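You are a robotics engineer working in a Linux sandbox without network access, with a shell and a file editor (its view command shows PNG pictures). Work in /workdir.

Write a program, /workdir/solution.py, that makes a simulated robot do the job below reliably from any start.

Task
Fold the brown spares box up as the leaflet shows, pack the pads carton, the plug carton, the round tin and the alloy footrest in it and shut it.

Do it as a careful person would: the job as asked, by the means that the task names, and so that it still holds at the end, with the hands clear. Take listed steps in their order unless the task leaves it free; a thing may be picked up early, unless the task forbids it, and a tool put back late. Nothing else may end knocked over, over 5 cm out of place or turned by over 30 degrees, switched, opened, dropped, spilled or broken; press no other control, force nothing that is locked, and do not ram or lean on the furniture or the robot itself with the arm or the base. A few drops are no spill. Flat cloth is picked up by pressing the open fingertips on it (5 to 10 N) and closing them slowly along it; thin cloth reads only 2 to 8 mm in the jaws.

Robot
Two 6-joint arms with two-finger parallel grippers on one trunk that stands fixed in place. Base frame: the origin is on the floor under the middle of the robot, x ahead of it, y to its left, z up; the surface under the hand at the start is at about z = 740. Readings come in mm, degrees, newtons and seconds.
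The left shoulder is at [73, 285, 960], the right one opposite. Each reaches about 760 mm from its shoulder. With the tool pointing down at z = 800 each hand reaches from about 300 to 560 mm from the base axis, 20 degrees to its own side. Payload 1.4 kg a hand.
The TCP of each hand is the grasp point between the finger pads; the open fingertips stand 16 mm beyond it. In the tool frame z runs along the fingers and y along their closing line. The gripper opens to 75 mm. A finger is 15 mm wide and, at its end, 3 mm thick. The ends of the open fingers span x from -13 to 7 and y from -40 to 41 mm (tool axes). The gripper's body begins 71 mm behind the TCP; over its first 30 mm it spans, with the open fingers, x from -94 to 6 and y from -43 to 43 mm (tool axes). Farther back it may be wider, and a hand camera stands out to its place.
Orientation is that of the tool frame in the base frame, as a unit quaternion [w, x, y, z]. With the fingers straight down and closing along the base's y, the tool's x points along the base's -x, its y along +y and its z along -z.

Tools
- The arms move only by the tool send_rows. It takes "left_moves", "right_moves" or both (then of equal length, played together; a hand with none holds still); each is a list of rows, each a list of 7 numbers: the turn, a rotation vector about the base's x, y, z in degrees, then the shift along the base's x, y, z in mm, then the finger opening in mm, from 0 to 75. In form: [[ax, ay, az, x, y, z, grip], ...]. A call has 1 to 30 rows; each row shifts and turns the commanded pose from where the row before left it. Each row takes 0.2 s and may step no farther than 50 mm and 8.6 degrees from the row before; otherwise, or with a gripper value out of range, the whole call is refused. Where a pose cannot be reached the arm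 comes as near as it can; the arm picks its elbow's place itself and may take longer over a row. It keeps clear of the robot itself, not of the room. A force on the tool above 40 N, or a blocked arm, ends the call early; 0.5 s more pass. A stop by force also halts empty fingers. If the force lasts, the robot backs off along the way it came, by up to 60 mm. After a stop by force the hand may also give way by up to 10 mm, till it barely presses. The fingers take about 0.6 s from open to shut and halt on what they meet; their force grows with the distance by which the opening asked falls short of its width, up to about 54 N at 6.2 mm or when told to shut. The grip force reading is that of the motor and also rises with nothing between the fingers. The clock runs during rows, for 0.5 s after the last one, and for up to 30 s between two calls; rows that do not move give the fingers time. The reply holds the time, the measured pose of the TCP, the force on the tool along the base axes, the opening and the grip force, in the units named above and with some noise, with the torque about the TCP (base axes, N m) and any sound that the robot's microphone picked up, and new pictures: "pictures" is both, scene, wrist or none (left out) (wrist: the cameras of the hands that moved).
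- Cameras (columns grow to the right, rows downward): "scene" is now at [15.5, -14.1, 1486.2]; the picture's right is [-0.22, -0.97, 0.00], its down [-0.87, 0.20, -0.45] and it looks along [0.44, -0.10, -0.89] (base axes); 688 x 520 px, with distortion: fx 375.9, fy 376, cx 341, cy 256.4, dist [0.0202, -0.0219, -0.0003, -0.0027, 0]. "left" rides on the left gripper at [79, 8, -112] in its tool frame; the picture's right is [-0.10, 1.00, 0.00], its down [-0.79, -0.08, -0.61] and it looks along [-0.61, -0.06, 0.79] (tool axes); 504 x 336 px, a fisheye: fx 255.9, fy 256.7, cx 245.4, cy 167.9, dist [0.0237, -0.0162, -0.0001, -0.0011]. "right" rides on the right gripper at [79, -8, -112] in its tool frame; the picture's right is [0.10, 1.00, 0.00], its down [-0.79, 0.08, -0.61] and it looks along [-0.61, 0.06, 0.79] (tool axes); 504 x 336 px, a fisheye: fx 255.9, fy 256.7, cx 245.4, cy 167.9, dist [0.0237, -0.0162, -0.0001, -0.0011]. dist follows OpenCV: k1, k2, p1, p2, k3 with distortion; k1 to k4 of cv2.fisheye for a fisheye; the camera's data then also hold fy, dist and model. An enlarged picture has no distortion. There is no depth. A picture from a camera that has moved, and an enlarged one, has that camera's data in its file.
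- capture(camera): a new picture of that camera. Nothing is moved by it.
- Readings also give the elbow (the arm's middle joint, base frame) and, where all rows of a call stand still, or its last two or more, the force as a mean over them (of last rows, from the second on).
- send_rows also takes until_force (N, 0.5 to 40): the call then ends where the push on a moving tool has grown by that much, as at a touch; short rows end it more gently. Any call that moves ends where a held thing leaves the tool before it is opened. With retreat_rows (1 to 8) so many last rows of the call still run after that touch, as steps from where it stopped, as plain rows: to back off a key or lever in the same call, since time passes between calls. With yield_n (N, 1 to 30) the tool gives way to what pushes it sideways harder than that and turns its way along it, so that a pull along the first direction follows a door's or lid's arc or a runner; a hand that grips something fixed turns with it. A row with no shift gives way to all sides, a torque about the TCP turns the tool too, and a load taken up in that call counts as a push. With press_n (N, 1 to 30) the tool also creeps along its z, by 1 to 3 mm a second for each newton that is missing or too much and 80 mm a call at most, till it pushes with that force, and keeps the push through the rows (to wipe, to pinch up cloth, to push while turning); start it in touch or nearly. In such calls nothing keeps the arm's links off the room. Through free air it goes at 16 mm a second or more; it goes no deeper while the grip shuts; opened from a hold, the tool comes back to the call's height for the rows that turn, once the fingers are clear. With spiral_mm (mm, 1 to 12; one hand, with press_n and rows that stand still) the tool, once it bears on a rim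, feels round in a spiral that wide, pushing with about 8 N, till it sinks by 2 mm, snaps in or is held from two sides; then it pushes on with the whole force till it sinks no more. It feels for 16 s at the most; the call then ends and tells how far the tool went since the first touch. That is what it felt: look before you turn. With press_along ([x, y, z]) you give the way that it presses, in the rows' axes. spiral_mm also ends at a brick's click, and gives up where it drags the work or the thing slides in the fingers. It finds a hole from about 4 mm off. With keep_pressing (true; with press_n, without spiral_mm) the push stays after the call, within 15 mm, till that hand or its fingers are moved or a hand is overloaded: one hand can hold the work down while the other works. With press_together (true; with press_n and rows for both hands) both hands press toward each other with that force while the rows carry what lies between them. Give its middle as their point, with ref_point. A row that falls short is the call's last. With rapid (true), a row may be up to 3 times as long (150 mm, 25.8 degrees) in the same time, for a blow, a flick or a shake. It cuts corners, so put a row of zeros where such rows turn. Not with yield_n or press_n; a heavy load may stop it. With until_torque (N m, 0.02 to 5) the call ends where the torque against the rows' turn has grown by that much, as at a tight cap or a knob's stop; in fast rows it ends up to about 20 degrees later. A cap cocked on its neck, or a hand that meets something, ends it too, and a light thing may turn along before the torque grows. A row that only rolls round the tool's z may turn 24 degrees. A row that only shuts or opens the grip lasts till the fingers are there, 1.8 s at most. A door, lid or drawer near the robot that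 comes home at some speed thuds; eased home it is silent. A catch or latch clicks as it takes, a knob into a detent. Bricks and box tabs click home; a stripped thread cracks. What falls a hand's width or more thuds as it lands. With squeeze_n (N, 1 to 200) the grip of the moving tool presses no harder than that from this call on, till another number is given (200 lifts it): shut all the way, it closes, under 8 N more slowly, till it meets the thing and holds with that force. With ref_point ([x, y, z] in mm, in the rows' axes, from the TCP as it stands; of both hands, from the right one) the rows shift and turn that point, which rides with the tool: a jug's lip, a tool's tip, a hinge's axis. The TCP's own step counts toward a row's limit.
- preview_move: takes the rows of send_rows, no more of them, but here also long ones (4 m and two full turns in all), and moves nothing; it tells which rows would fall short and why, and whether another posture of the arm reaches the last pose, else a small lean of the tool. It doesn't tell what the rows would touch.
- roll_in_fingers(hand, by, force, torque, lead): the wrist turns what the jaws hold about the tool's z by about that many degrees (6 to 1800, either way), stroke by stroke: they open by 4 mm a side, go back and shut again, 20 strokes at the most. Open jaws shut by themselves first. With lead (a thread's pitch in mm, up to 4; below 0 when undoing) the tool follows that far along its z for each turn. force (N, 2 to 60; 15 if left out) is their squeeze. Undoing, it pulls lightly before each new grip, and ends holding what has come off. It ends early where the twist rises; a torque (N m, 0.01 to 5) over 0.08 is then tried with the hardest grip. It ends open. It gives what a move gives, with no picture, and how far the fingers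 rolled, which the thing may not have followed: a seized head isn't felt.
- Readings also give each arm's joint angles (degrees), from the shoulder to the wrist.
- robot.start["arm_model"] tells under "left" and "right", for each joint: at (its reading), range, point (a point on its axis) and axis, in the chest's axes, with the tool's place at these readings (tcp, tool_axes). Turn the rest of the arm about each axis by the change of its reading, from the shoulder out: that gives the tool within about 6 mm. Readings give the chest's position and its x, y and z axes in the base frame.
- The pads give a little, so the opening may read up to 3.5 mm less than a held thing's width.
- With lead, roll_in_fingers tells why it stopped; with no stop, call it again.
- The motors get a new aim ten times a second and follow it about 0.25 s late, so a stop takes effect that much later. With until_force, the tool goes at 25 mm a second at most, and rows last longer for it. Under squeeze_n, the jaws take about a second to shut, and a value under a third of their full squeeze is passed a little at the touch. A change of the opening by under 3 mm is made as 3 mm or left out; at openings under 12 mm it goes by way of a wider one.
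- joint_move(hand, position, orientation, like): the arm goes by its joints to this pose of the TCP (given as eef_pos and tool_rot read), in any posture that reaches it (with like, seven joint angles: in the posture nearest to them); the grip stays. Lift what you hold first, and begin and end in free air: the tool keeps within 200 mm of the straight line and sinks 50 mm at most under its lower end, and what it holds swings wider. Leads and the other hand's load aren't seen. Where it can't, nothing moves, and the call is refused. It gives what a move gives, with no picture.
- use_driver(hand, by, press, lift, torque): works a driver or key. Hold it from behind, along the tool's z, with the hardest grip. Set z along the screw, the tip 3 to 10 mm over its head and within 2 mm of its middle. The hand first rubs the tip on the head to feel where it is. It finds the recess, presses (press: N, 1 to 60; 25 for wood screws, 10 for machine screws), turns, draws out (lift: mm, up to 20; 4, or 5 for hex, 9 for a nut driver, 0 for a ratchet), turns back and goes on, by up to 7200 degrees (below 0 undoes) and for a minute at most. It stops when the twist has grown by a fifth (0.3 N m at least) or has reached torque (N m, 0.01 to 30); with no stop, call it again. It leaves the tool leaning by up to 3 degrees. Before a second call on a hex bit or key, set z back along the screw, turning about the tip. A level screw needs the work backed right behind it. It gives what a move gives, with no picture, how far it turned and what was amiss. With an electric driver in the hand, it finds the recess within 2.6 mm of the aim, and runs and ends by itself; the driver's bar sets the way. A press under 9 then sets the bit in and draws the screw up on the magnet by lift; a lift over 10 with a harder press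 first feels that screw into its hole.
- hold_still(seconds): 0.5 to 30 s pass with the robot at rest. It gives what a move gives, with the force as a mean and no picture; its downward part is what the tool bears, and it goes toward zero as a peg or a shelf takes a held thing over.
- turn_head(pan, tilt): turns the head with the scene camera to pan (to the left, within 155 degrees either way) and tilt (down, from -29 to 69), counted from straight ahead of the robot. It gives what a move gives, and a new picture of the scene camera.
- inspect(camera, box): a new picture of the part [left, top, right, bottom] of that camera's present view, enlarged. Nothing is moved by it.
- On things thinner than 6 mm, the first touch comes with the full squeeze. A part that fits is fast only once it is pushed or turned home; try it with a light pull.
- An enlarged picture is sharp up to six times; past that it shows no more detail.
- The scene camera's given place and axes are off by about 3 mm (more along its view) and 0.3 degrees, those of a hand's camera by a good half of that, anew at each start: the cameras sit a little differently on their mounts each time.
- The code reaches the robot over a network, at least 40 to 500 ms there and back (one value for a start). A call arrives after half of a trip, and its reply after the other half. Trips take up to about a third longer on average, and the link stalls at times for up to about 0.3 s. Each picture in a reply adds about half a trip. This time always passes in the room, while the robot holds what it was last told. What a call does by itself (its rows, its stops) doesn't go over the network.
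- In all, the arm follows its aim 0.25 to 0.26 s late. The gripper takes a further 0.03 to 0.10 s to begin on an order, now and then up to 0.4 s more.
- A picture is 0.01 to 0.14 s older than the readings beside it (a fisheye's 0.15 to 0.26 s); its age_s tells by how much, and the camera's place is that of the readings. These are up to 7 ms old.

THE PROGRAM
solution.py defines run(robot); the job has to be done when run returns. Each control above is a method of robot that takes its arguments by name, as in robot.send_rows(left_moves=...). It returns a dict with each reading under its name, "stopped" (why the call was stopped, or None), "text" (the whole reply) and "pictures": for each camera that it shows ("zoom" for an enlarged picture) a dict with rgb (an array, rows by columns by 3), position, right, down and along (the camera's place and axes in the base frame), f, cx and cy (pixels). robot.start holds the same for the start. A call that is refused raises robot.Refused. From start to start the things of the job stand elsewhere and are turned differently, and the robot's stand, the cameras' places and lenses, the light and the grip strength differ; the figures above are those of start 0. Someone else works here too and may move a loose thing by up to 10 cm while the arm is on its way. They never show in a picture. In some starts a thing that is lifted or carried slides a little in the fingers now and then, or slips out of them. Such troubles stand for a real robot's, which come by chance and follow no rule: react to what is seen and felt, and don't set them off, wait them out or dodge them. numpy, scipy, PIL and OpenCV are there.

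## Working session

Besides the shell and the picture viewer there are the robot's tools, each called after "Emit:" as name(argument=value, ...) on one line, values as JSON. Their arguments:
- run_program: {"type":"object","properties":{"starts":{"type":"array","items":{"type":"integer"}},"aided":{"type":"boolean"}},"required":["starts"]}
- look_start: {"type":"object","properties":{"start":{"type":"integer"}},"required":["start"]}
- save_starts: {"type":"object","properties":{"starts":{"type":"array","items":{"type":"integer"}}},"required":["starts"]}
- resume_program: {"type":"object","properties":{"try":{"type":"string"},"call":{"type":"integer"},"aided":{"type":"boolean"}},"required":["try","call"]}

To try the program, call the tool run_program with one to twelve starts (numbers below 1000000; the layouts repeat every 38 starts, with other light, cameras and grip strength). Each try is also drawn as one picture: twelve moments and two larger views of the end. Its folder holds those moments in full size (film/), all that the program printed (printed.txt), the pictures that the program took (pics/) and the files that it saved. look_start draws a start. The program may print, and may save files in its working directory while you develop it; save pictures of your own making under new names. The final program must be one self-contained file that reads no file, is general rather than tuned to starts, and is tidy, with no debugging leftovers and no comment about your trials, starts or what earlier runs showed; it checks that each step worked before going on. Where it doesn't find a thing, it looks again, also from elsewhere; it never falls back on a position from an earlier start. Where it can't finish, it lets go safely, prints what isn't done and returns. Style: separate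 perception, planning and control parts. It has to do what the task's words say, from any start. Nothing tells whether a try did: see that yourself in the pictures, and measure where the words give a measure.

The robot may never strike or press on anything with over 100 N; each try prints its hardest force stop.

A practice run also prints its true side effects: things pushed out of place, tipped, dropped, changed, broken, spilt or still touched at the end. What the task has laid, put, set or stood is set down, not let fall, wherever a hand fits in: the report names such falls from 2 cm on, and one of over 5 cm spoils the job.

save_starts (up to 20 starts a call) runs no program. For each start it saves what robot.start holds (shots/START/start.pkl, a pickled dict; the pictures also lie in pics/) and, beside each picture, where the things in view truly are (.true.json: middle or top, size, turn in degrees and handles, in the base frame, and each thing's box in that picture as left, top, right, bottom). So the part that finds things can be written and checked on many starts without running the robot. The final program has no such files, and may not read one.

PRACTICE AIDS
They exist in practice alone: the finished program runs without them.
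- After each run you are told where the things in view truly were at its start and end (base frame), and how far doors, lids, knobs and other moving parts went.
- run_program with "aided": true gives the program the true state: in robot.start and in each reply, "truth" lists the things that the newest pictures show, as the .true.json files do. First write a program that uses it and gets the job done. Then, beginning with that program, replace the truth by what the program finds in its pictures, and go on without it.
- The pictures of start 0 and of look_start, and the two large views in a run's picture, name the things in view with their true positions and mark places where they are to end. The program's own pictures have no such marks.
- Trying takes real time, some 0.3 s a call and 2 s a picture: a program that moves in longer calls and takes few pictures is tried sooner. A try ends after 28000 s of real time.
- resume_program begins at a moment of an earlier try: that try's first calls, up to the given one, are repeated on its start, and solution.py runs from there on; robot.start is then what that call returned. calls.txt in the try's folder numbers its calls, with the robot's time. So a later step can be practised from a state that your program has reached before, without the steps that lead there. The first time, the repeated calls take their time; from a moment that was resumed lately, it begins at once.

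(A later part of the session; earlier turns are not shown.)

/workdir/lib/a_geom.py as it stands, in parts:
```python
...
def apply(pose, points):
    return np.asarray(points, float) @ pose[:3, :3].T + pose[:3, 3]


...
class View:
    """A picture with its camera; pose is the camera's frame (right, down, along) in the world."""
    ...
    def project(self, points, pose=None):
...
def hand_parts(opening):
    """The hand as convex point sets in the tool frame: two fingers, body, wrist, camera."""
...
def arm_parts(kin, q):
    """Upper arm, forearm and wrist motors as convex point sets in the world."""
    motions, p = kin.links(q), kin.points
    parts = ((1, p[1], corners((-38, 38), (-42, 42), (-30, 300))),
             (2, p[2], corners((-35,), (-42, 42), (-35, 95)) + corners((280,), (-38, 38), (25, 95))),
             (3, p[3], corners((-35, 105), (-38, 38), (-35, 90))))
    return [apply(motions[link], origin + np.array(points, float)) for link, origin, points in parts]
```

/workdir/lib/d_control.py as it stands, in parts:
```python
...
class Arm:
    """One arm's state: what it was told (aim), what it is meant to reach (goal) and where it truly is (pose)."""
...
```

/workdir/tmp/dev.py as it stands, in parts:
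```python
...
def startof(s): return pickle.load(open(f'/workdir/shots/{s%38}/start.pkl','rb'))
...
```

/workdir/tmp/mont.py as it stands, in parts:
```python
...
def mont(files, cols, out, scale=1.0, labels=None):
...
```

```bash
cd /workdir && cat exp/common.py exp/e1.py tmp/build.sh tmp/dev.py tmp/fake.py; ls runs
```

```text
# ---------------------------------------------------------------- development helpers
import json, time
np.set_printoptions(linewidth=220, suppress=True, precision=1)
LOGF = open('log.txt', 'w')
SHORT = {'left side':'near','right side':'far','left front ear':'near_front','right front ear':'far_front','left back ear':'near_back','right back ear':'far_back','front wall':'front','wall top':'top','inner wall':'inner','back wall':'back','lid':'lid','lid flap':'flap','left lid wing':'near_wing','right lid wing':'far_wing'}
def log(*a):
    LOGF.write(' '.join(str(x) for x in a) + '\n'); LOGF.flush()
def truth_of(reply):
    t = reply.get('truth') or []
    if isinstance(t, dict): t = t.get('things', [])
    out = {}
    for x in t:
        n = x['name']
        if n == 'brown spares box': out['box'] = (*x['centre'], x['yaw'], x['tilt'])
        elif n[17:] in SHORT and abs(x['now']) > 0.9: out[SHORT[n[17:]]] = x['now']
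    return out
def tell(rig, tag, arm=None, box=None, at=(0, 0, 16)):
    s = f"[{rig.reply.get('t')}] {tag}"
    if arm is not None:
        ref = inverse(box.pose) if box is not None else np.eye(4)
        tip = apply(ref @ arm.pose, at)
        s += f" {arm.name[0]} tip {tip} off {tip - apply(ref @ arm.goal, at)} F {arm.force}"
    log(s, ' '.join(f'{k}={v}' if k != 'box' else '(%d %d %d %d %d)' % v for k, v in truth_of(rig.reply).items()), rig.reply.get('stopped') or '')
def hand(yaw, lean=(0, 0), tip=None, at=(0, 0, 16)):
    """lean: (direction that the fingers point towards, angle from straight down)"""
    rot = turn(vec(sind(lean[0]), -cosd(lean[0]), 0), lean[1]) @ turn(Z, yaw) @ DOWN
    return frame(rot, vec(*tip) - rot @ vec(*at))
PARK = {'left': frame(DOWN, [250, 520, 1000]), 'right': frame(DOWN, [250, -480, 1000])}
def begin(robot):
    rig = Rig(robot); eyes = Eyes(rig)
    rig.move_both({a: [PARK[a.name]] for a in rig.arms}, speed=220)
    view = eyes.scene(rig.take(robot.turn_head(pan=12, tilt=62)))
    box, share = find_blank(view)
    box = eyes.level_on(box); log('box', box['x'], box['y'], box['yaw'])
    return rig, eyes, box
def calibrate(rig, eyes, box):
    B = box.pose
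    looks = {'left': [(-20, (0, 15), (20, 120, 110)), (-80, (-90, 30), (-20, 20, 80)), (30, (0, 10), (-40, 200, 80)), (-90, (0, 25), (-120, 60, 70))],
             'right': [(40, (40, 20), (-30, -80, 110)), (90, (0, 30), (-120, 0, 70)), (90, (90, 35), (0, -60, 80)), (0, (60, 25), (-40, -140, 80))]}
    for a in rig.arms:
        for yaw, lean, tip in looks[a.name]:
            rig.move(a, B @ hand(yaw, lean, tip), speed=200)
            ok = eyes.calibrate(a, box); log('cal', a.name, ok, getattr(eyes, 'miss', None))
        rig.move(a, B @ hand(-60 * a.side, (0, 0), (-100, 60 + 200 * a.side, 170)), speed=200)

import pickle, base64, io, zlib, os
class Counted:
    def __init__(self, robot, calls=0): self._r, self.calls, self.start, self.Refused = robot, calls, robot.start, robot.Refused
    def __getattr__(self, name):
        f = getattr(self._r, name)
        def g(*a, **k):
            self.calls += 1
            return f(*a, **k)
        return g
def _flat(o, seen):
    if isinstance(o, Counted): return ('@robot',)
    if isinstance(o, np.ndarray): return None if o.size > 50000 else o
    if globals().get(type(o).__name__) is type(o):
        if id(o) in seen: return ('@ref', id(o))
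        seen.add(id(o)); return ('@obj', id(o), type(o).__name__, _flat(o.__dict__, seen))
    if isinstance(o, dict): return {k: _flat(v, seen) for k, v in o.items()}
    if isinstance(o, (list, tuple)): return type(o)(_flat(v, seen) for v in o)
    return o
def _unflat(o, seen, robot):
    if isinstance(o, tuple) and o and isinstance(o[0], str) and o[0][:1] == '@':
        if o[0] == '@robot': return robot
        if o[0] == '@ref': return seen[o[1]]
        x = seen[o[1]] = object.__new__(globals()[o[2]]); x.__dict__.update(_unflat(o[3], seen, robot)); return x
    if isinstance(o, dict): return {k: _unflat(v, seen, robot) for k, v in o.items()}
    if isinstance(o, (list, tuple)): return type(o)(_unflat(v, seen, robot) for v in o)
    return o
def checkpoint(name, robot, *objs):
    open(f'ck_{name}_{robot.calls}.pkl', 'wb').write(pickle.dumps((robot.calls, _flat(objs, set())))); log('CHECKPOINT', name, robot.calls)
def restore(robot):
    robot.calls, objs = pickle.loads(zlib.decompress(base64.b64decode(CK)))
    return _unflat(objs, {}, robot)
CK = None
def run(robot):
    robot = Counted(robot)
    if CK:
        rig, eyes, box = restore(robot)
    else:
        rig, eyes, box = begin(robot)
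        calibrate(rig, eyes, box)
        rig.take(robot.capture(camera='scene'))
        checkpoint('cal', robot, rig, eyes, box)
    L, R = rig.arms; B = box.pose
    H = lambda z: B @ hand(-80, (-85, 35), (-35, 45, z), at=(6, 0, 16))
    rig.move(L, Step(H(25), 60)); rig.settle(L, within=2); rig.move(L, Step(H(3)), Step(H(2), push=(0, 0, -12)), speed=50); tell(rig, 'hold', L, box, (6,0,16))
    at = (6, 37.5, 16)
    f = lambda a, b: B[:3, :3] @ vec(a, 0, b)
    for alpha, Fh in ((10, 5), (3, 7), (25, 7)):
        def P(x, z, al=alpha):
            rot = turn(Y, -al) @ turn(X, 20) @ turn(Z, 90) @ DOWN
            return B @ frame(rot, vec(x, -40, z) - rot @ vec(*at))
        rig.move(R, Step(P(-156, 50), 75), P(-154, 10)); rig.settle(R, within=2); tell(rig, 'above', R, box, at)
        rig.move(R, Step(P(-152, 0.5), push=f(0, -2)), speed=30); tell(rig, 'down', R, box, at)
        rig.move(R, Step(P(-144, 0.5), push=f(0, -2)), Step(P(-144, 0.5), push=f(Fh, -1)), speed=30); tell(rig, 'in', R, box, at)
        robot.inspect(camera='right', box=[250, 70, 410, 190])
        for th in (4, 8, 14, 22, 32, 45, 60):
            rig.move(R, Step(P(-91.5 - 53 * cosd(th), 1.4 + 53 * sind(th)), push=f(Fh * cosd(th) + 1.5 * sind(th), -Fh * sind(th) + 1.5 * cosd(th))), speed=40); tell(rig, f'arc {th}', R, box, at)
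            if th in (8, 32): robot.inspect(camera='right', box=[250, 70, 410, 190])
            if th > 10 and truth_of(rig.reply).get('near', 0) < 2: break
        rig.move(R, P(-160, 70)); tell(rig, 'released', L, box, (6,0,16))
        if truth_of(rig.reply).get('near', 0) > 5: break
    rig.take(robot.hold_still(seconds=3)); tell(rig, 'later')
#!/bin/bash
# usage: build.sh experiment.py [checkpoint.pkl]
cd /workdir; cat lib/[a-h]_*.py exp/common.py $1 > solution.py
if [ -n "$2" ]; then python3 -c "
import base64,zlib,sys
print('CK =',repr(base64.b64encode(zlib.compress(open('$2','rb').read())).decode()))" >> solution.py; fi
python3 -m py_compile solution.py
import sys,glob,json,pickle,os
sys.path.insert(0,'/workdir/tmp')
from mont import mont
for f in sorted(glob.glob('/workdir/lib/[a-e]_*.py')): exec(compile(open(f).read(),f,'exec'))
def loadview(base):
    c=json.load(open(base+'.json')); c['rgb']=cv2.imread(base+'.png')[...,::-1].copy(); return View(c)
def startof(s): return pickle.load(open(f'/workdir/shots/{s%38}/start.pkl','rb'))
def truthof(s):
    T={}
    for c in ('scene','left','right'):
        for t in json.load(open(f'/workdir/shots/{s%38}/pics/000_{c}.true.json'))['things']: T[t['name']]=t
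    return T
def draw(view,box,cam=None,fit=None,k=1.0,col=(0,255,0)):
    im=cv2.resize(view.rgb[...,::-1].copy(),None,fx=k,fy=k,interpolation=cv2.INTER_CUBIC)
    fr=box.frames()
    for n,p in PANELS.items():
        o=p.outline; pts=np.concatenate([np.linspace(a,b,8) for a,b in zip(o,np.roll(o,-1,0))])
        uv=(view.project(apply(fr[n],np.c_[pts,np.full(len(pts),CARD)]),cam)+0.5)*k-0.5
        cv2.polylines(im,[np.round(np.clip(uv,-5e3,5e3)*8).astype(np.int32)],True,col,1,cv2.LINE_AA,3)
    if fit is not None and fit.count:
        for p,g in zip(fit.pixels,fit.good): cv2.circle(im,tuple(int(x) for x in (p+0.5)*k),1,(255,255,0) if g else (0,0,255),-1)
    return im
"""dry run of solution.py against an ideal robot that shows a drawn flat blank: catches plain bugs and reach failures"""
import sys,pickle,os,numpy as np,cv2
sys.path.insert(0,'/workdir/tmp')
os.makedirs('/tmp/dry',exist_ok=True); os.chdir('/tmp/dry')
S={}; exec(compile(open('/workdir/solution.py').read(),'solution.py','exec'),S)
import json
from scipy.spatial.transform import Rotation
class Fake:
    class Refused(Exception): pass
    def __init__(s,n,box=None):
        s.start=pickle.load(open(f'/workdir/shots/{n}/start.pkl','rb'))
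        T=[t for t in json.load(open(f'/workdir/shots/{n}/pics/000_scene.true.json'))['things'] if t['name']=='brown spares box'][0]
        s.box=box or S['Box'](*T['centre'][:2],T['yaw']); s.t=0; s.calls=0; s.pics=0
        s.pose={h:S['read_pose'](s.start,h) for h in ('left','right')}; s.open={h:75. for h in s.pose}
        s.mount={h:S['inverse'](s.pose[h])@S['View'](s.start['pictures'][h]).given for h in s.pose}
        s.scene=dict(s.start['pictures']['scene'])
    def reply(s,**pics):
        r=dict(t=round(s.t,1),stopped=None,text='',pictures=pics); s.calls+=1; s.pics+=len(pics)
        for h,T in s.pose.items():
            x,y,z,w=Rotation.from_matrix(T[:3,:3]).as_quat()
            r.update({h+'_eef_pos':T[:3,3].tolist(),h+'_tool_rot':[w,x,y,z],h+'_opening':s.open[h],h+'_ft_force':[0,0,0],h+'_finger_force':0})
        return r
    def render(s,c):
        c=dict(c); c['rgb']=np.full(c['rgb'].shape,60,np.uint8); v=S['View'](c); fr=s.box.frames()
        for n,p in S['PANELS'].items():
            o=p.outline; pts=np.concatenate([np.linspace(a,b,8) for a,b in zip(o,np.roll(o,-1,0))])
            uv=v.project(S['apply'](fr[n],np.c_[pts,np.full(len(pts),2.8)]))
            cv2.fillPoly(c['rgb'],[np.round(np.clip(uv,-4e3,4e3)*8).astype(np.int32)],(170,135,95),cv2.LINE_8,3)
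        return c
    def cam(s,camera):
        if camera=='scene': return s.scene
        T=s.pose[camera]@s.mount[camera]
        return dict(s.start['pictures'][camera],position=T[:3,3],right=T[:3,0],down=T[:3,1],along=T[:3,2])
    def capture(s,camera): s.t+=.5; return s.reply(**{camera:s.render(s.cam(camera))})
    def turn_head(s,pan,tilt):
        R=S['turn'](S['Z'],pan)@S['turn'](S['Y'],tilt); s.scene.update(right=-R[:,1],down=-R[:,2],along=R[:,0]); return s.capture('scene')
    def inspect(s,camera,box):
        c=dict(s.cam(camera)); k=min(688/(box[2]-box[0]),516/(box[3]-box[1])); s.t+=.5
        c.update(f=c['f']*k,cx=344-k*((box[0]+box[2])/2-c['cx']),cy=258-k*((box[1]+box[3])/2-c['cy']),rgb=np.zeros((516,688,3)))
        for x in ('fy','dist','model'): c.pop(x)
        return s.reply(zoom=s.render(c))
    def send_rows(s,left_moves=None,right_moves=None,**k):
        for h,rows in (('left',left_moves),('right',right_moves)):
            if not rows: continue
            assert len(rows)<=30; n=len(rows)
            for r in rows:
                assert np.linalg.norm(r[:3])<=8.6 and np.linalg.norm(r[3:6])<=50 and 0<=r[6]<=75,r
                s.pose[h]=S['frame'](S['turn'](r[:3])@s.pose[h][:3,:3],s.pose[h][:3,3]+r[3:6]); s.open[h]=r[6]
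        s.t+=.2*n+.8; return s.reply()
    def hold_still(s,seconds): s.t+=seconds; return s.reply()
if __name__=='__main__':
    f=Fake(int(sys.argv[1])); S['FRICTION_LAG'][:]=0
    S['run'](f); print('dry run ended: t',round(f.t),'calls',f.calls,'pics',f.pics)
003_start7
004_start7
005_start7
006_start31
006_start35
007_start31
008_start31
009_start31
```

View /workdir/start0/pics/000_scene.png

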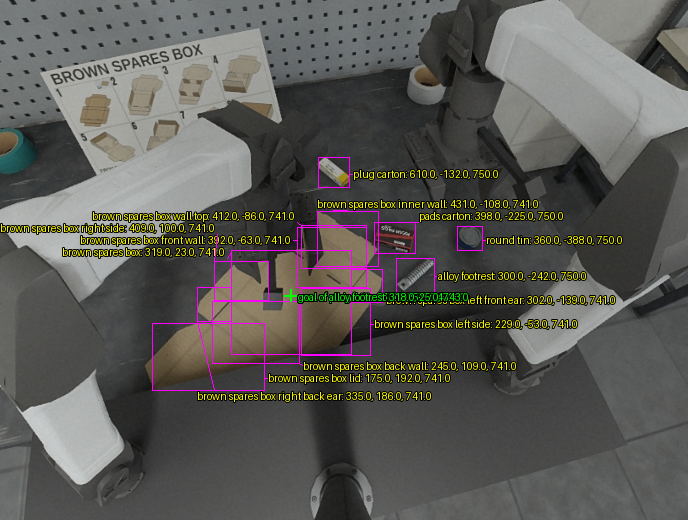

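```bash
cd /workdir && ls runs/008_start31 runs/008_start31/pics runs/009_start31 && cat runs/008_start31/log.txt && cat runs/009_start31/calls.txt | cut -c1-200 && cat shots/31/pics/000_scene.true.json | head -c 5000
```

```text
runs/008_start31:
calls.txt
film
film.png
log.txt
pics
printed.txt
solution.py

runs/008_start31/pics:
000_left.json
000_left.png
000_right.json
000_right.png
000_scene.json
000_scene.png
002_scene.json
002_scene.png
003_zoom.json
003_zoom.png
005_left.json
005_left.png
008_left.json
008_left.png
010_left.json
010_left.png
013_left.json
013_left.png
018_right.json
018_right.png
020_right.json
020_right.png
023_right.json
023_right.png
025_right.json
025_right.png
038_zoom.json
038_zoom.png
041_scene.json
041_scene.png
045_scene.json
045_scene.png
047_scene.json
047_scene.png
055_zoom.json
055_zoom.png
059_scene.json
059_scene.png
063_scene.json
063_scene.png
065_scene.json
065_scene.png

runs/009_start31:
calls.txt
ck_cal_22.pkl
film
film.png
log.txt
pics
printed.txt
solution.py
box 434.92213733573186 84.35546861177434 -2.8640124369027156
cal left True [ 5.8  0.4  0.3 -0.7 -2.7  2.9]
cal left True [-3.8  2.5  0.3  0.1 -0.1 -0.7]
cal left True [-3.2 -0.7  2.   0.3  0.4  0.9]
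cal left True [ 0.8 -0.1  2.7  0.  -0.1 -0.4]
cal right True [ 5.3  3.8 -7.   0.3  2.3 -1.2]
cal right True [ 4.3 -3.1 -0.2 -0.5 -0.4  0.5]
cal right True [-0.2 -2.1 -0.7  0.3  0.9  0.3]
cal right True [-0.1 -0.2 -1.   0.  -0.2 -0.7]
[47.3] hold l tip [  7.7 106.2   7.3] off [-3.4  1.5  2.8] F [-3.3  3.3 20.4] open 59.8 {'box': (432.0, 77.0, 741.0, -3.0, 0)} 
[53.2] above r tip [-117.5  -27.9   19.4] off [1.6 0.6 0.9] F [ 0.6 -0.1 -2.5] open 75.1 {'box': (432.0, 77.0, 741.0, -3.0, 0)} 
[54.4] down r tip [-119.4  -28.8    6. ] off [-2.4 -0.3 -1. ] F [-1.8 -3.1  5.4] open 74.9 {'box': (432.0, 77.0, 741.0, -3.0, 0)} 
[56.1] in r tip [-102.2  -34.1    6.8] off [ 4.9 -5.6 -0.2] F [-7.5 -6.3  0.6] open 75.1 {'box': (434.0, 77.0, 742.0, -2.0, 0)} 
[57.8] arc 6 r tip [-101.1  -34.2   13.2] off [ 6.2 -5.7 -0.2] F [-2.4  0.5 -5.5] open 75.1 {'box': (435.0, 76.0, 744.0, -2.0, 2), 'back': 1.8, 'near': 2.0, 'far_back': 1.8, 'near_back': 1.6} 
[58.8] arc 14 r tip [-100.9  -34.3   17.4] off [ 5.1 -5.8 -3.4] F [-1.7  1.7 -4. ] open 75.1 {'box': (435.0, 76.0, 747.0, -2.0, 3), 'back': 3.4, 'near': 3.2, 'far_back': 3.3, 'near_back': 3.0} 
[None] pic {'box': (435.0, 76.0, 747.0, -2.0, 4), 'back': 3.5, 'near': 3.2, 'far_back': 3.4, 'near_back': 3.1} 
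[60.6] arc 25 r tip [-86.5 -30.8  32.2] off [16.1 -2.3  1.9] F [-0.3 -0.7 -2.9] open 75.1 {'box': (435.0, 76.0, 742.0, -2.0, 0)} 
[61.8] arc 40 r tip [-80.5 -31.5  38. ] off [14.7 -3.  -4. ] F [-0.5  0.3 -3.9] open 75.1 {'box': (435.0, 76.0, 742.0, -2.0, 0)} 
[63.3] arc 60 r tip [-69.6 -31.2  50.9] off [11.4 -2.7 -2.9] F [-5.9 -8.7  1.3] open 75.1 {'box': (435.0, 76.0, 742.0, -2.0, 0)} 
[None] pic {'box': (435.0, 76.0, 742.0, -2.0, 0)} 
[None] released l tip [  8.7 105.8   6.9] off [-2.3  1.1  2.4] F [-2.7  1.6 21.2] open 59.8 {'box': (435.0, 76.0, 742.0, -2.0, 0)} 
[70.5] above r tip [-121.3  -25.5   33.6] off [2.2 3.  2.8] F [ 2.   6.4 -2. ] open 75.1 {'box': (435.0, 76.0, 742.0, -2.0, 0)} 
[71.7] down r tip [-124.4  -31.5   19.4] off [-2.9 -3.   0.1] F [-2.8 -0.3  7.8] open 74.9 {'box': (435.0, 76.0, 742.0, -2.0, 0)} 
[73.4] in r tip [-103.6  -31.4   20.4] off [ 7.9 -2.9  1.1] F [-5.3 -6.3  1.8] open 75.1 {'box': (436.0, 76.0, 742.0, -2.0, 0)} 
[75.0] arc 6 r tip [-103.1  -31.2   25. ] off [ 8.6 -2.7 -0.7] F [-0.4 -0.9 -5.4] open 75.1 {'box': (436.0, 76.0, 744.0, -2.0, 1), 'back': 1.4, 'near': 2.1, 'far_back': 1.4, 'near_back': 1.3} 
[76.0] arc 14 r tip [-97.2 -27.6  37.9] off [13.3  0.9  4.9] F [ 0.3  0.6 -3.7] open 75.1 {'box': (436.0, 75.0, 741.0, -2.0, 0), 'near': 1.2, 'far_back': 1.3, 'near_back': 1.3} 
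[None] pic {'box': (436.0, 75.0, 741.0, -2.0, 0), 'near': 1.2, 'far_back': 1.3, 'near_back': 1.3} 
[77.8] arc 25 r tip [-91.6 -30.5  45.4] off [15.5 -2.   2.9] F [-1.1  0.4 -4.3] open 75.1 {'box': (436.0, 75.0, 741.0, -2.0, 0), 'near': 1.2, 'far_back': 1.3, 'near_back': 1.3} 
[79.0] arc 40 r tip [-85.7 -32.5  54.1] off [13.9 -4.  -0.1] F [-0.7  0.2 -4.9] open 75.1 {'box': (436.0, 75.0, 741.0, -2.0, 0), 'near': 1.2, 'far_back': 1.3, 'near_back': 1.3} 
[80.4] arc 60 r tip [-76.9 -33.4  60.2] off [ 8.6 -4.9 -5.9] F [-0.8 -0.5 -3.1] open 75.1 {'box': (436.0, 75.0, 741.0, -2.0, 0), 'near': 1.2, 'far_back': 1.3, 'near_back': 1.3} 
[None] pic {'box': (436.0, 75.0, 741.0, -2.0, 0), 'near': 1.2, 'far_back': 1.3, 'near_back': 1.3} 
[None] released l tip [  9.4 105.4   7. ] off [-1.7  0.8  2.5] F [-3.8  2.  21.9] open 59.8 {'box': (436.0, 75.0, 741.0, -2.0, 0), 'near': 1.2, 'far_back': 1.2, 'near_back': 1.3} 
1 3.0 s send_rows
2 4.5 s turn_head
3 5.4 s inspect
4 8.9 s send_rows
5 9.2 s capture
6 12.4 s send_rows
7 12.8 s capture
8 17.3 s send_rows
9 17.7 s capture
10 22.8 s send_rows
11 23.1 s capture
12 25.4 s send_rows
13 29.1 s send_rows
14 29.4 s capture
15 32.5 s send_rows
16 32.8 s capture
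17 35.3 s send_rows
18 35.6 s capture
19 39.4 s send_rows
20 39.7 s capture
21 42.8 s send_rows
22 43.2 s capture
23 46.0 s send_rows
24 47.0 s send_rows
25 48.2 s send_rows
26 49.3 s send_rows
27 51.3 s send_rows
28 53.8 s send_rows
29 55.1 s send_rows
30 57.0 s send_rows
31 58.7 s send_rows
32 59.0 s inspect
33 60.5 s send_rows
34 61.5 s send_rows
35 61.8 s inspect
36 63.0 s send_rows
37 64.3 s send_rows
38 66.0 s send_rows
39 67.1 s send_rows
40 68.1 s send_rows
41 69.2 s send_rows
42 70.5 s send_rows
43 72.2 s send_rows
44 72.5 s inspect
45 74.0 s send_rows
46 75.1 s send_rows
47 75.4 s inspect
48 76.6 s send_rows
49 77.9 s send_rows
50 80.0 s send_rows
51 81.0 s send_rows
52 82.0 s send_rows
53 83.1 s send_rows
54 84.4 s send_rows
55 86.1 s send_rows
56 86.4 s inspect
57 87.6 s send_rows
58 88.6 s send_rows
59 89.0 s inspect
60 90.2 s send_rows
61 91.5 s send_rows
62 95.3 s hold_still
{"time_s": 0.0, "things": [{"name": "brown spares box", "centre": [432.0, 77.0, 741.0], "size": [183.0, 173.0, 3.0], "yaw": -3.0, "tilt": 0, "foot_top_z": [740.0, 743.0], "box": [265, 213, 331, 261]}, {"name": "pads carton", "centre": [396.0, -259.0, 750.0], "size": [82.0, 48.0, 21.0], "yaw": 18.0, "tilt": 0, "foot_top_z": [740.0, 761.0], "box": [408, 217, 439, 249]}, {"name": "brown spares box inside", "top": [432.0, 79.0, 743.0], "size": [156.0, 136.0], "yaw": -3.0}, {"name": "plug carton", "centre": [460.0, -370.0, 750.0], "size": [85.0, 26.0, 20.0], "yaw": -86.0, "tilt": 0, "foot_top_z": [740.0, 760.0], "box": [441, 204, 475, 218]}, {"name": "round tin", "centre": [233.0, -145.0, 750.0], "size": [48.0, 48.0, 20.0], "yaw": 157.0, "tilt": 0, "foot_top_z": [740.0, 760.0], "box": [379, 282, 400, 303]}, {"name": "alloy footrest", "centre": [436.0, -174.0, 750.0], "size": [96.0, 20.0, 20.0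], "yaw": -15.0, "tilt": 0, "foot_top_z": [740.0, 760.0], "box": [383, 205, 396, 239]}, {"name": "brown spares box left side", "centre": [314.0, 84.0, 741.0], "moves": "turns", "axis": [0.05, 1.0, 0.0], "pivot": [340.0, 82.0, 741.0], "now": 0.0, "shut_open": [90.0, 0.0], "box": [264, 260, 330, 280]}, {"name": "brown spares box left front ear", "centre": [308.0, -29.0, 741.0], "handles": [[317.0, -52.0, 741.0]], "moves": "turns", "axis": [-1.0, 0.05, 0.0], "pivot": [309.0, 1.0, 741.0], "now": -0.0, "shut_open": [90.0, 0.0], "box": [329, 260, 353, 278]}, {"name": "brown spares box left back ear", "centre": [320.0, 196.0, 741.0], "handles": [[332.0, 218.0, 741.0]], "moves": "turns", "axis": [1.0, -0.05, 0.0], "pivot": [318.0, 167.0, 741.0], "now": 0.0, "shut_open": [90.0, 0.0], "box": [241, 262, 266, 279]}, {"name": "brown spares box front wall", "centre": [426.0, -36.0, 741.0], "moves": "turns", "axis": [-1.0, 0.05, 0.0], "pivot": [427.0, -9.0, 741.0], "now": -0.0, "shut_open": [90.0, 0.0], "box": [331, 200, 351, 261]}, {"name": "brown spares box wall top", "centre": [424.0, -66.0, 741.0], "moves": "turns", "axis": [-1.0, 0.05, 0.0], "pivot": [424.0, -62.0, 741.0], "now": -0.0, "shut_open": [90.0, 0.0], "box": [349, 202, 353, 259]}, {"name": "brown spares box inner wall", "centre": [423.0, -95.0, 741.0], "handles": [[422.0, -113.0, 741.0]], "moves": "turns", "axis": [-1.0, 0.05, 0.0], "pivot": [424.0, -69.0, 741.0], "now": -0.0, "shut_open": [90.0, 0.0], "box": [351, 202, 373, 259]}, {"name": "brown spares box back wall", "centre": [438.0, 191.0, 741.0], "moves": "turns", "axis": [1.0, -0.05, 0.0], "pivot": [436.0, 164.0, 741.0], "now": -0.0, "shut_open": [90.0, 0.0], "box": [243, 202, 266, 261]}, {"name": "brown spares box left lid wing", "centre": [336.0, 308.0, 741.0],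 "handles": [[321.0, 321.0, 741.0]], "moves": "turns", "axis": [0.05, 1.0, 0.0], "pivot": [357.0, 303.0, 741.0], "now": 0.0, "shut_open": [90.0, 0.0], "box": [184, 259, 242, 277]}, {"name": "brown spares box right side", "centre": [550.0, 71.0, 741.0], "moves": "turns", "axis": [-0.05, -1.0, 0.0], "pivot": [523.0, 73.0, 741.0], "now": 0.0, "shut_open": [90.0, 0.0]}, {"name": "brown spares box right front ear", "centre": [544.0, -41.0, 741.0], "handles": [[538.0, -64.0, 741.0]], "moves": "turns", "axis": [-1.0, 0.05, 0.0], "pivot": [546.0, -12.0, 741.0], "now": -0.0, "shut_open": [90.0, 0.0], "box": [334, 187, 350, 200]}]}
```

View /workdir/runs/008_start31/film.png

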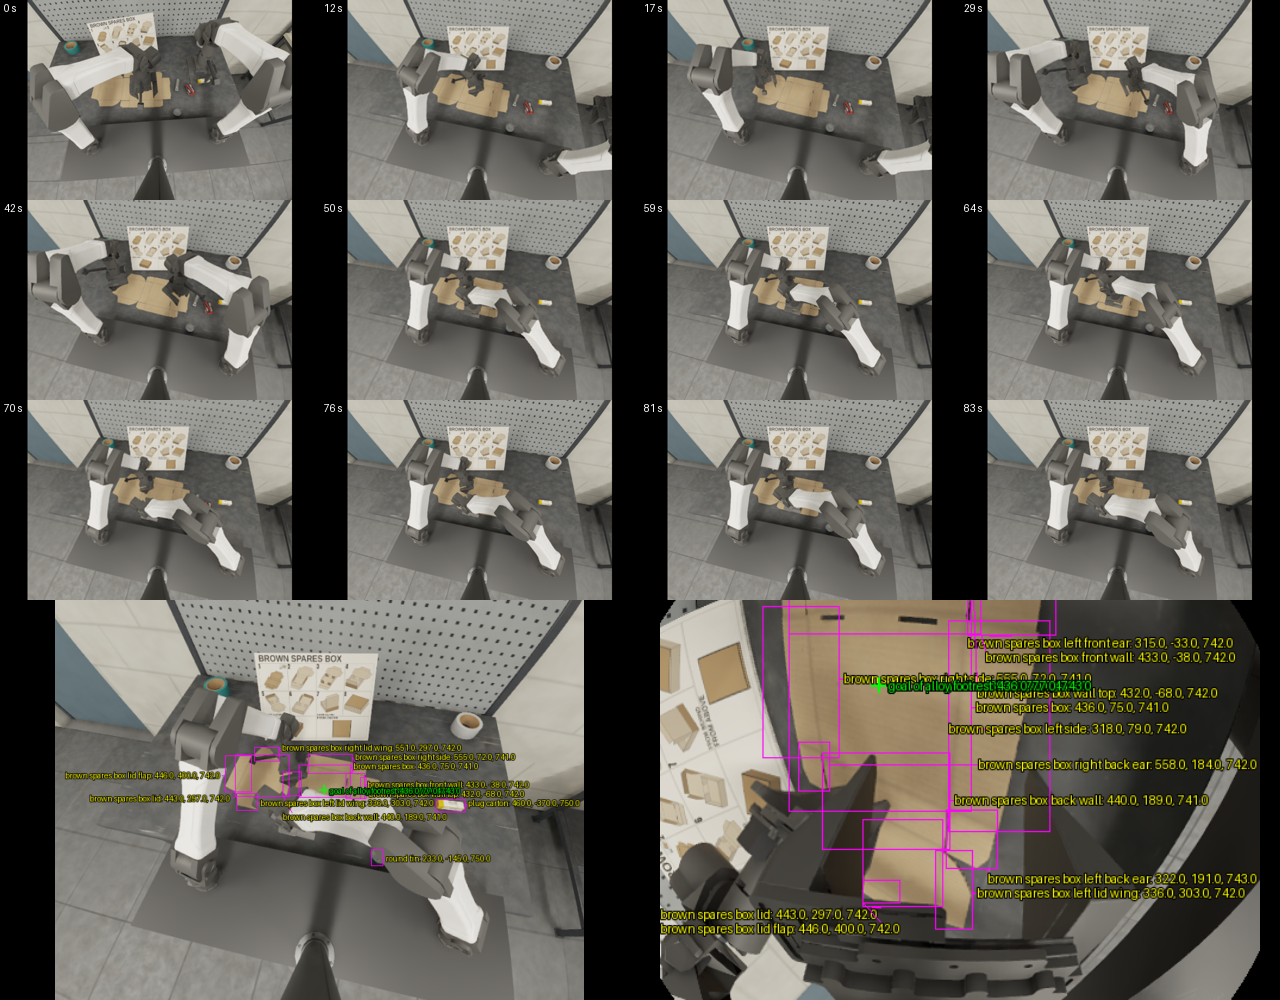

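```bash
cd /workdir && ls pics tmp runs/00[3-6]*/ runs/003_start7/pics; cat tmp/mont.py
```

```text
pics:

runs/003_start7/:
calls.txt
film
film.png
pics
printed.txt
solution.py

runs/003_start7/pics:
000_left.json
000_left.png
000_right.json
000_right.png
000_scene.json
000_scene.png
001_left.json
001_left.png
001_right.json
001_right.png
001_scene.json
001_scene.png
002_scene.json
002_scene.png
003_zoom.json
003_zoom.png
004_zoom.json
004_zoom.png
005_zoom.json
005_zoom.png
006_zoom.json
006_zoom.png
007_zoom.json
007_zoom.png
008_scene.json
008_scene.png
009_zoom.json
009_zoom.png
010_zoom.json
010_zoom.png
011_zoom.json
011_zoom.png

runs/004_start7/:
calls.txt
film
film.png
pics
printed.txt
solution.py

runs/005_start7/:
calls.txt
film
film.png
pics
printed.txt
solution.py

runs/006_start31/:
calls.txt
film
film.png
pics
printed.txt
solution.py

runs/006_start35/:
calls.txt
film
film.png
pics
printed.txt
solution.py

tmp:
an3.py
an_cal.py
an_cal2.py
build.sh
cal.pkl
dev.py
fake.py
kin.py
m0.png
m1.png
m31.png
m35.png
mont.py
o.png
ortho.py
import cv2, numpy as np, sys
def mont(files, cols, out, scale=1.0, labels=None):
    ims=[cv2.imread(f) if isinstance(f,str) else f for f in files]
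    ims=[cv2.resize(i,None,fx=scale,fy=scale,interpolation=cv2.INTER_AREA if scale<1 else cv2.INTER_CUBIC) for i in ims]
    h=max(i.shape[0] for i in ims); w=max(i.shape[1] for i in ims)
    rows=(len(ims)+cols-1)//cols
    M=np.zeros((rows*h,cols*w,3),np.uint8)
    for k,i in enumerate(ims):
        r,c=divmod(k,cols); M[r*h:r*h+i.shape[0],c*w:c*w+i.shape[1]]=i
        if labels: cv2.putText(M,str(labels[k]),(c*w+5,r*h+20),0,0.6,(0,255,255),2)
    cv2.imwrite(out,M)
```

```bash
cd /workdir && python3 -c "
import sys; sys.path.insert(0,'tmp')
from mont import mont
mont([f'runs/003_start7/pics/00{i}_zoom.png' for i in (3,4,5,6)],2,'tmp/o.png',1.0)"
```

```text
(no output)
```

View /workdir/tmp/o.png

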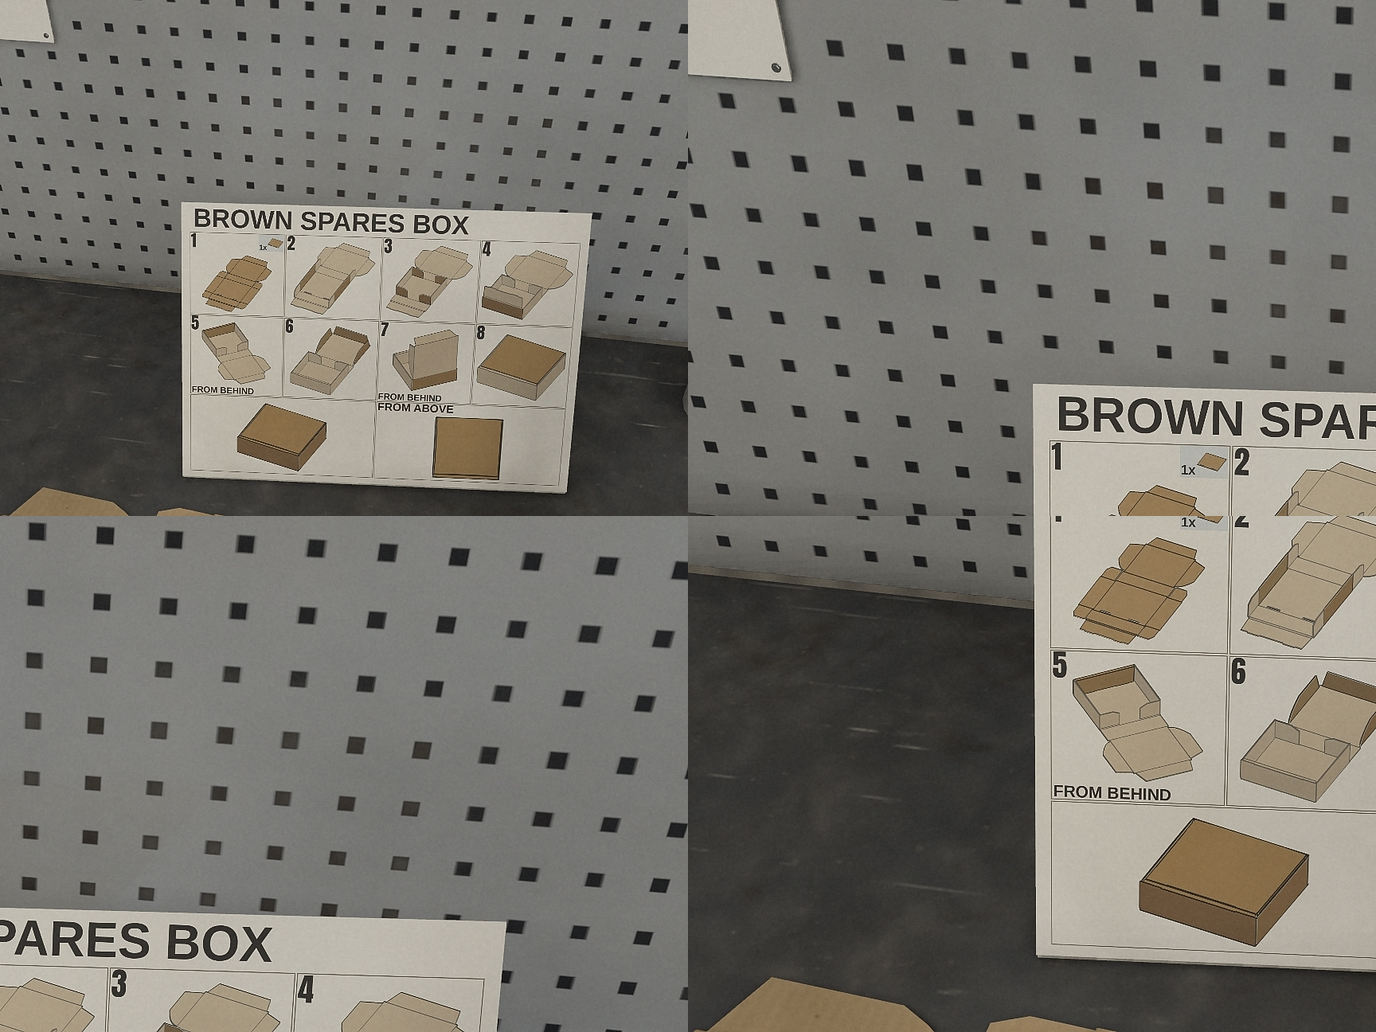

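```bash
cd /workdir && ls runs/006_start31/pics | tr '\n' ' ' | sed 's/[0-9]*_[a-z]*.json//g'; echo; ls runs/004_start7/pics runs/005_start7/pics | grep png | tr '\n' ' '; cat > tmp/hv.py <<'EOF'
import sys; sys.path.insert(0,'/workdir/tmp')
from dev import *
def drawhulls(im,view,hulls,k=1.0,col=(0,255,0)):
    for h in hulls:
        uv=(view.project(h)+0.5)*k-0.5
        c=cv2.convexHull(np.round(uv*8).astype(np.int32))
        cv2.polylines(im,[c],True,col,1,cv2.LINE_AA,3)
    return im
if __name__=='__main__':
    ims=[]
    for s in map(int,sys.argv[1:]):
        st=startof(s); v=View(st['pictures']['scene']); k=3
        im=cv2.resize(v.rgb[...,::-1],None,fx=k,fy=k,interpolation=cv2.INTER_CUBIC)
        im=(255*(im/255.)**0.6).astype(np.uint8)
        for n in ('left','right'):
            a=Arm(n,st)
            drawhulls(im,v,[apply(a.pose,p) for p in hand_parts(75)],k)
            drawhulls(im,v,arm_parts(a.kin,a.q),k,(0,0,255))
            c=(v.project(apply(a.pose,(0,0,-130)))*k).astype(int)
            pad=cv2.copyMakeBorder(im,300,300,300,300,0)
            ims.append(pad[c[1]+300-240:c[1]+300+240,c[0]+300-240:c[0]+300+240])
    mont(ims,3,'/workdir/tmp/o.png')
EOF
python3 tmp/hv.py 31 7 12
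python3 - <<'EOF'
import sys; sys.path.insert(0,'/workdir/tmp')
from dev import *
np.set_printoptions(precision=1,suppress=True)
a=Arm('left',startof(31)); k=a.kin
print(k.points, k.axes, k.tool, k.wrist, k.wrist_in_tool, k.limits)
EOF
```

```text
 000_left.png  000_right.png  000_scene.png  004_scene.png  005_zoom.png  008_left.png  009_left.png  011_left.png  012_left.png  014_left.png  015_left.png  017_left.png  018_left.png  020_left.png  021_left.png  023_left.png  024_left.png  026_left.png  028_left.png  029_left.png  031_left.png  032_left.png  034_left.png  035_left.png  037_left.png  038_left.png  040_left.png  046_right.png  047_right.png  049_right.png  050_right.png  052_right.png  053_right.png  055_right.png  056_right.png  058_right.png  059_right.png  061_right.png  062_right.png  063_right.png  065_right.png  066_right.png  067_right.png  069_right.png  070_right.png  072_right.png  073_right.png  074_right.png  076_right.png 
000_left.png 000_right.png 000_scene.png 001_left.png 001_right.png 001_scene.png 002_scene.png 003_scene.png 004_zoom.png 005_zoom.png 006_zoom.png 007_zoom.png 008_zoom.png 009_zoom.png 010_scene.png 011_zoom.png 012_zoom.png 013_zoom.png 014_zoom.png 000_left.png 000_right.png 000_scene.png 002_scene.png 014_right.png 016_zoom.png 017_right.png 018_zoom.png 021_zoom.png 023_zoom.png 026_zoom.png 028_zoom.png [[  60.   300.2  918.9]
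 [  80.   300.2  959.8]
 [  80.   300.2 1223.8]
 [ 325.   300.1 1283.8]
 [ 399.   300.2 1323.3]
 [ 434.3  300.2 1283.8]] [[ 0.  0. -1.]
 [ 0.  1.  0.]
 [ 0.  1.  0.]
 [ 0.  1.  0.]
 [ 0. -0.  1.]
 [-1. -0.  0.]] [[  -0.    -0.     1.   565.3]
 [  -0.     1.     0.   300.2]
 [  -1.    -0.    -0.  1239.8]
 [   0.     0.     0.     1. ]] [ 399.   300.2 1283.8] [ -44.     0.  -166.3] [[-148.  173.]
 [ -88.  118.]
 [   2.  175.]
 [ -88.   88.]
 [   2.  178.]
 [-118.  118.]]
```

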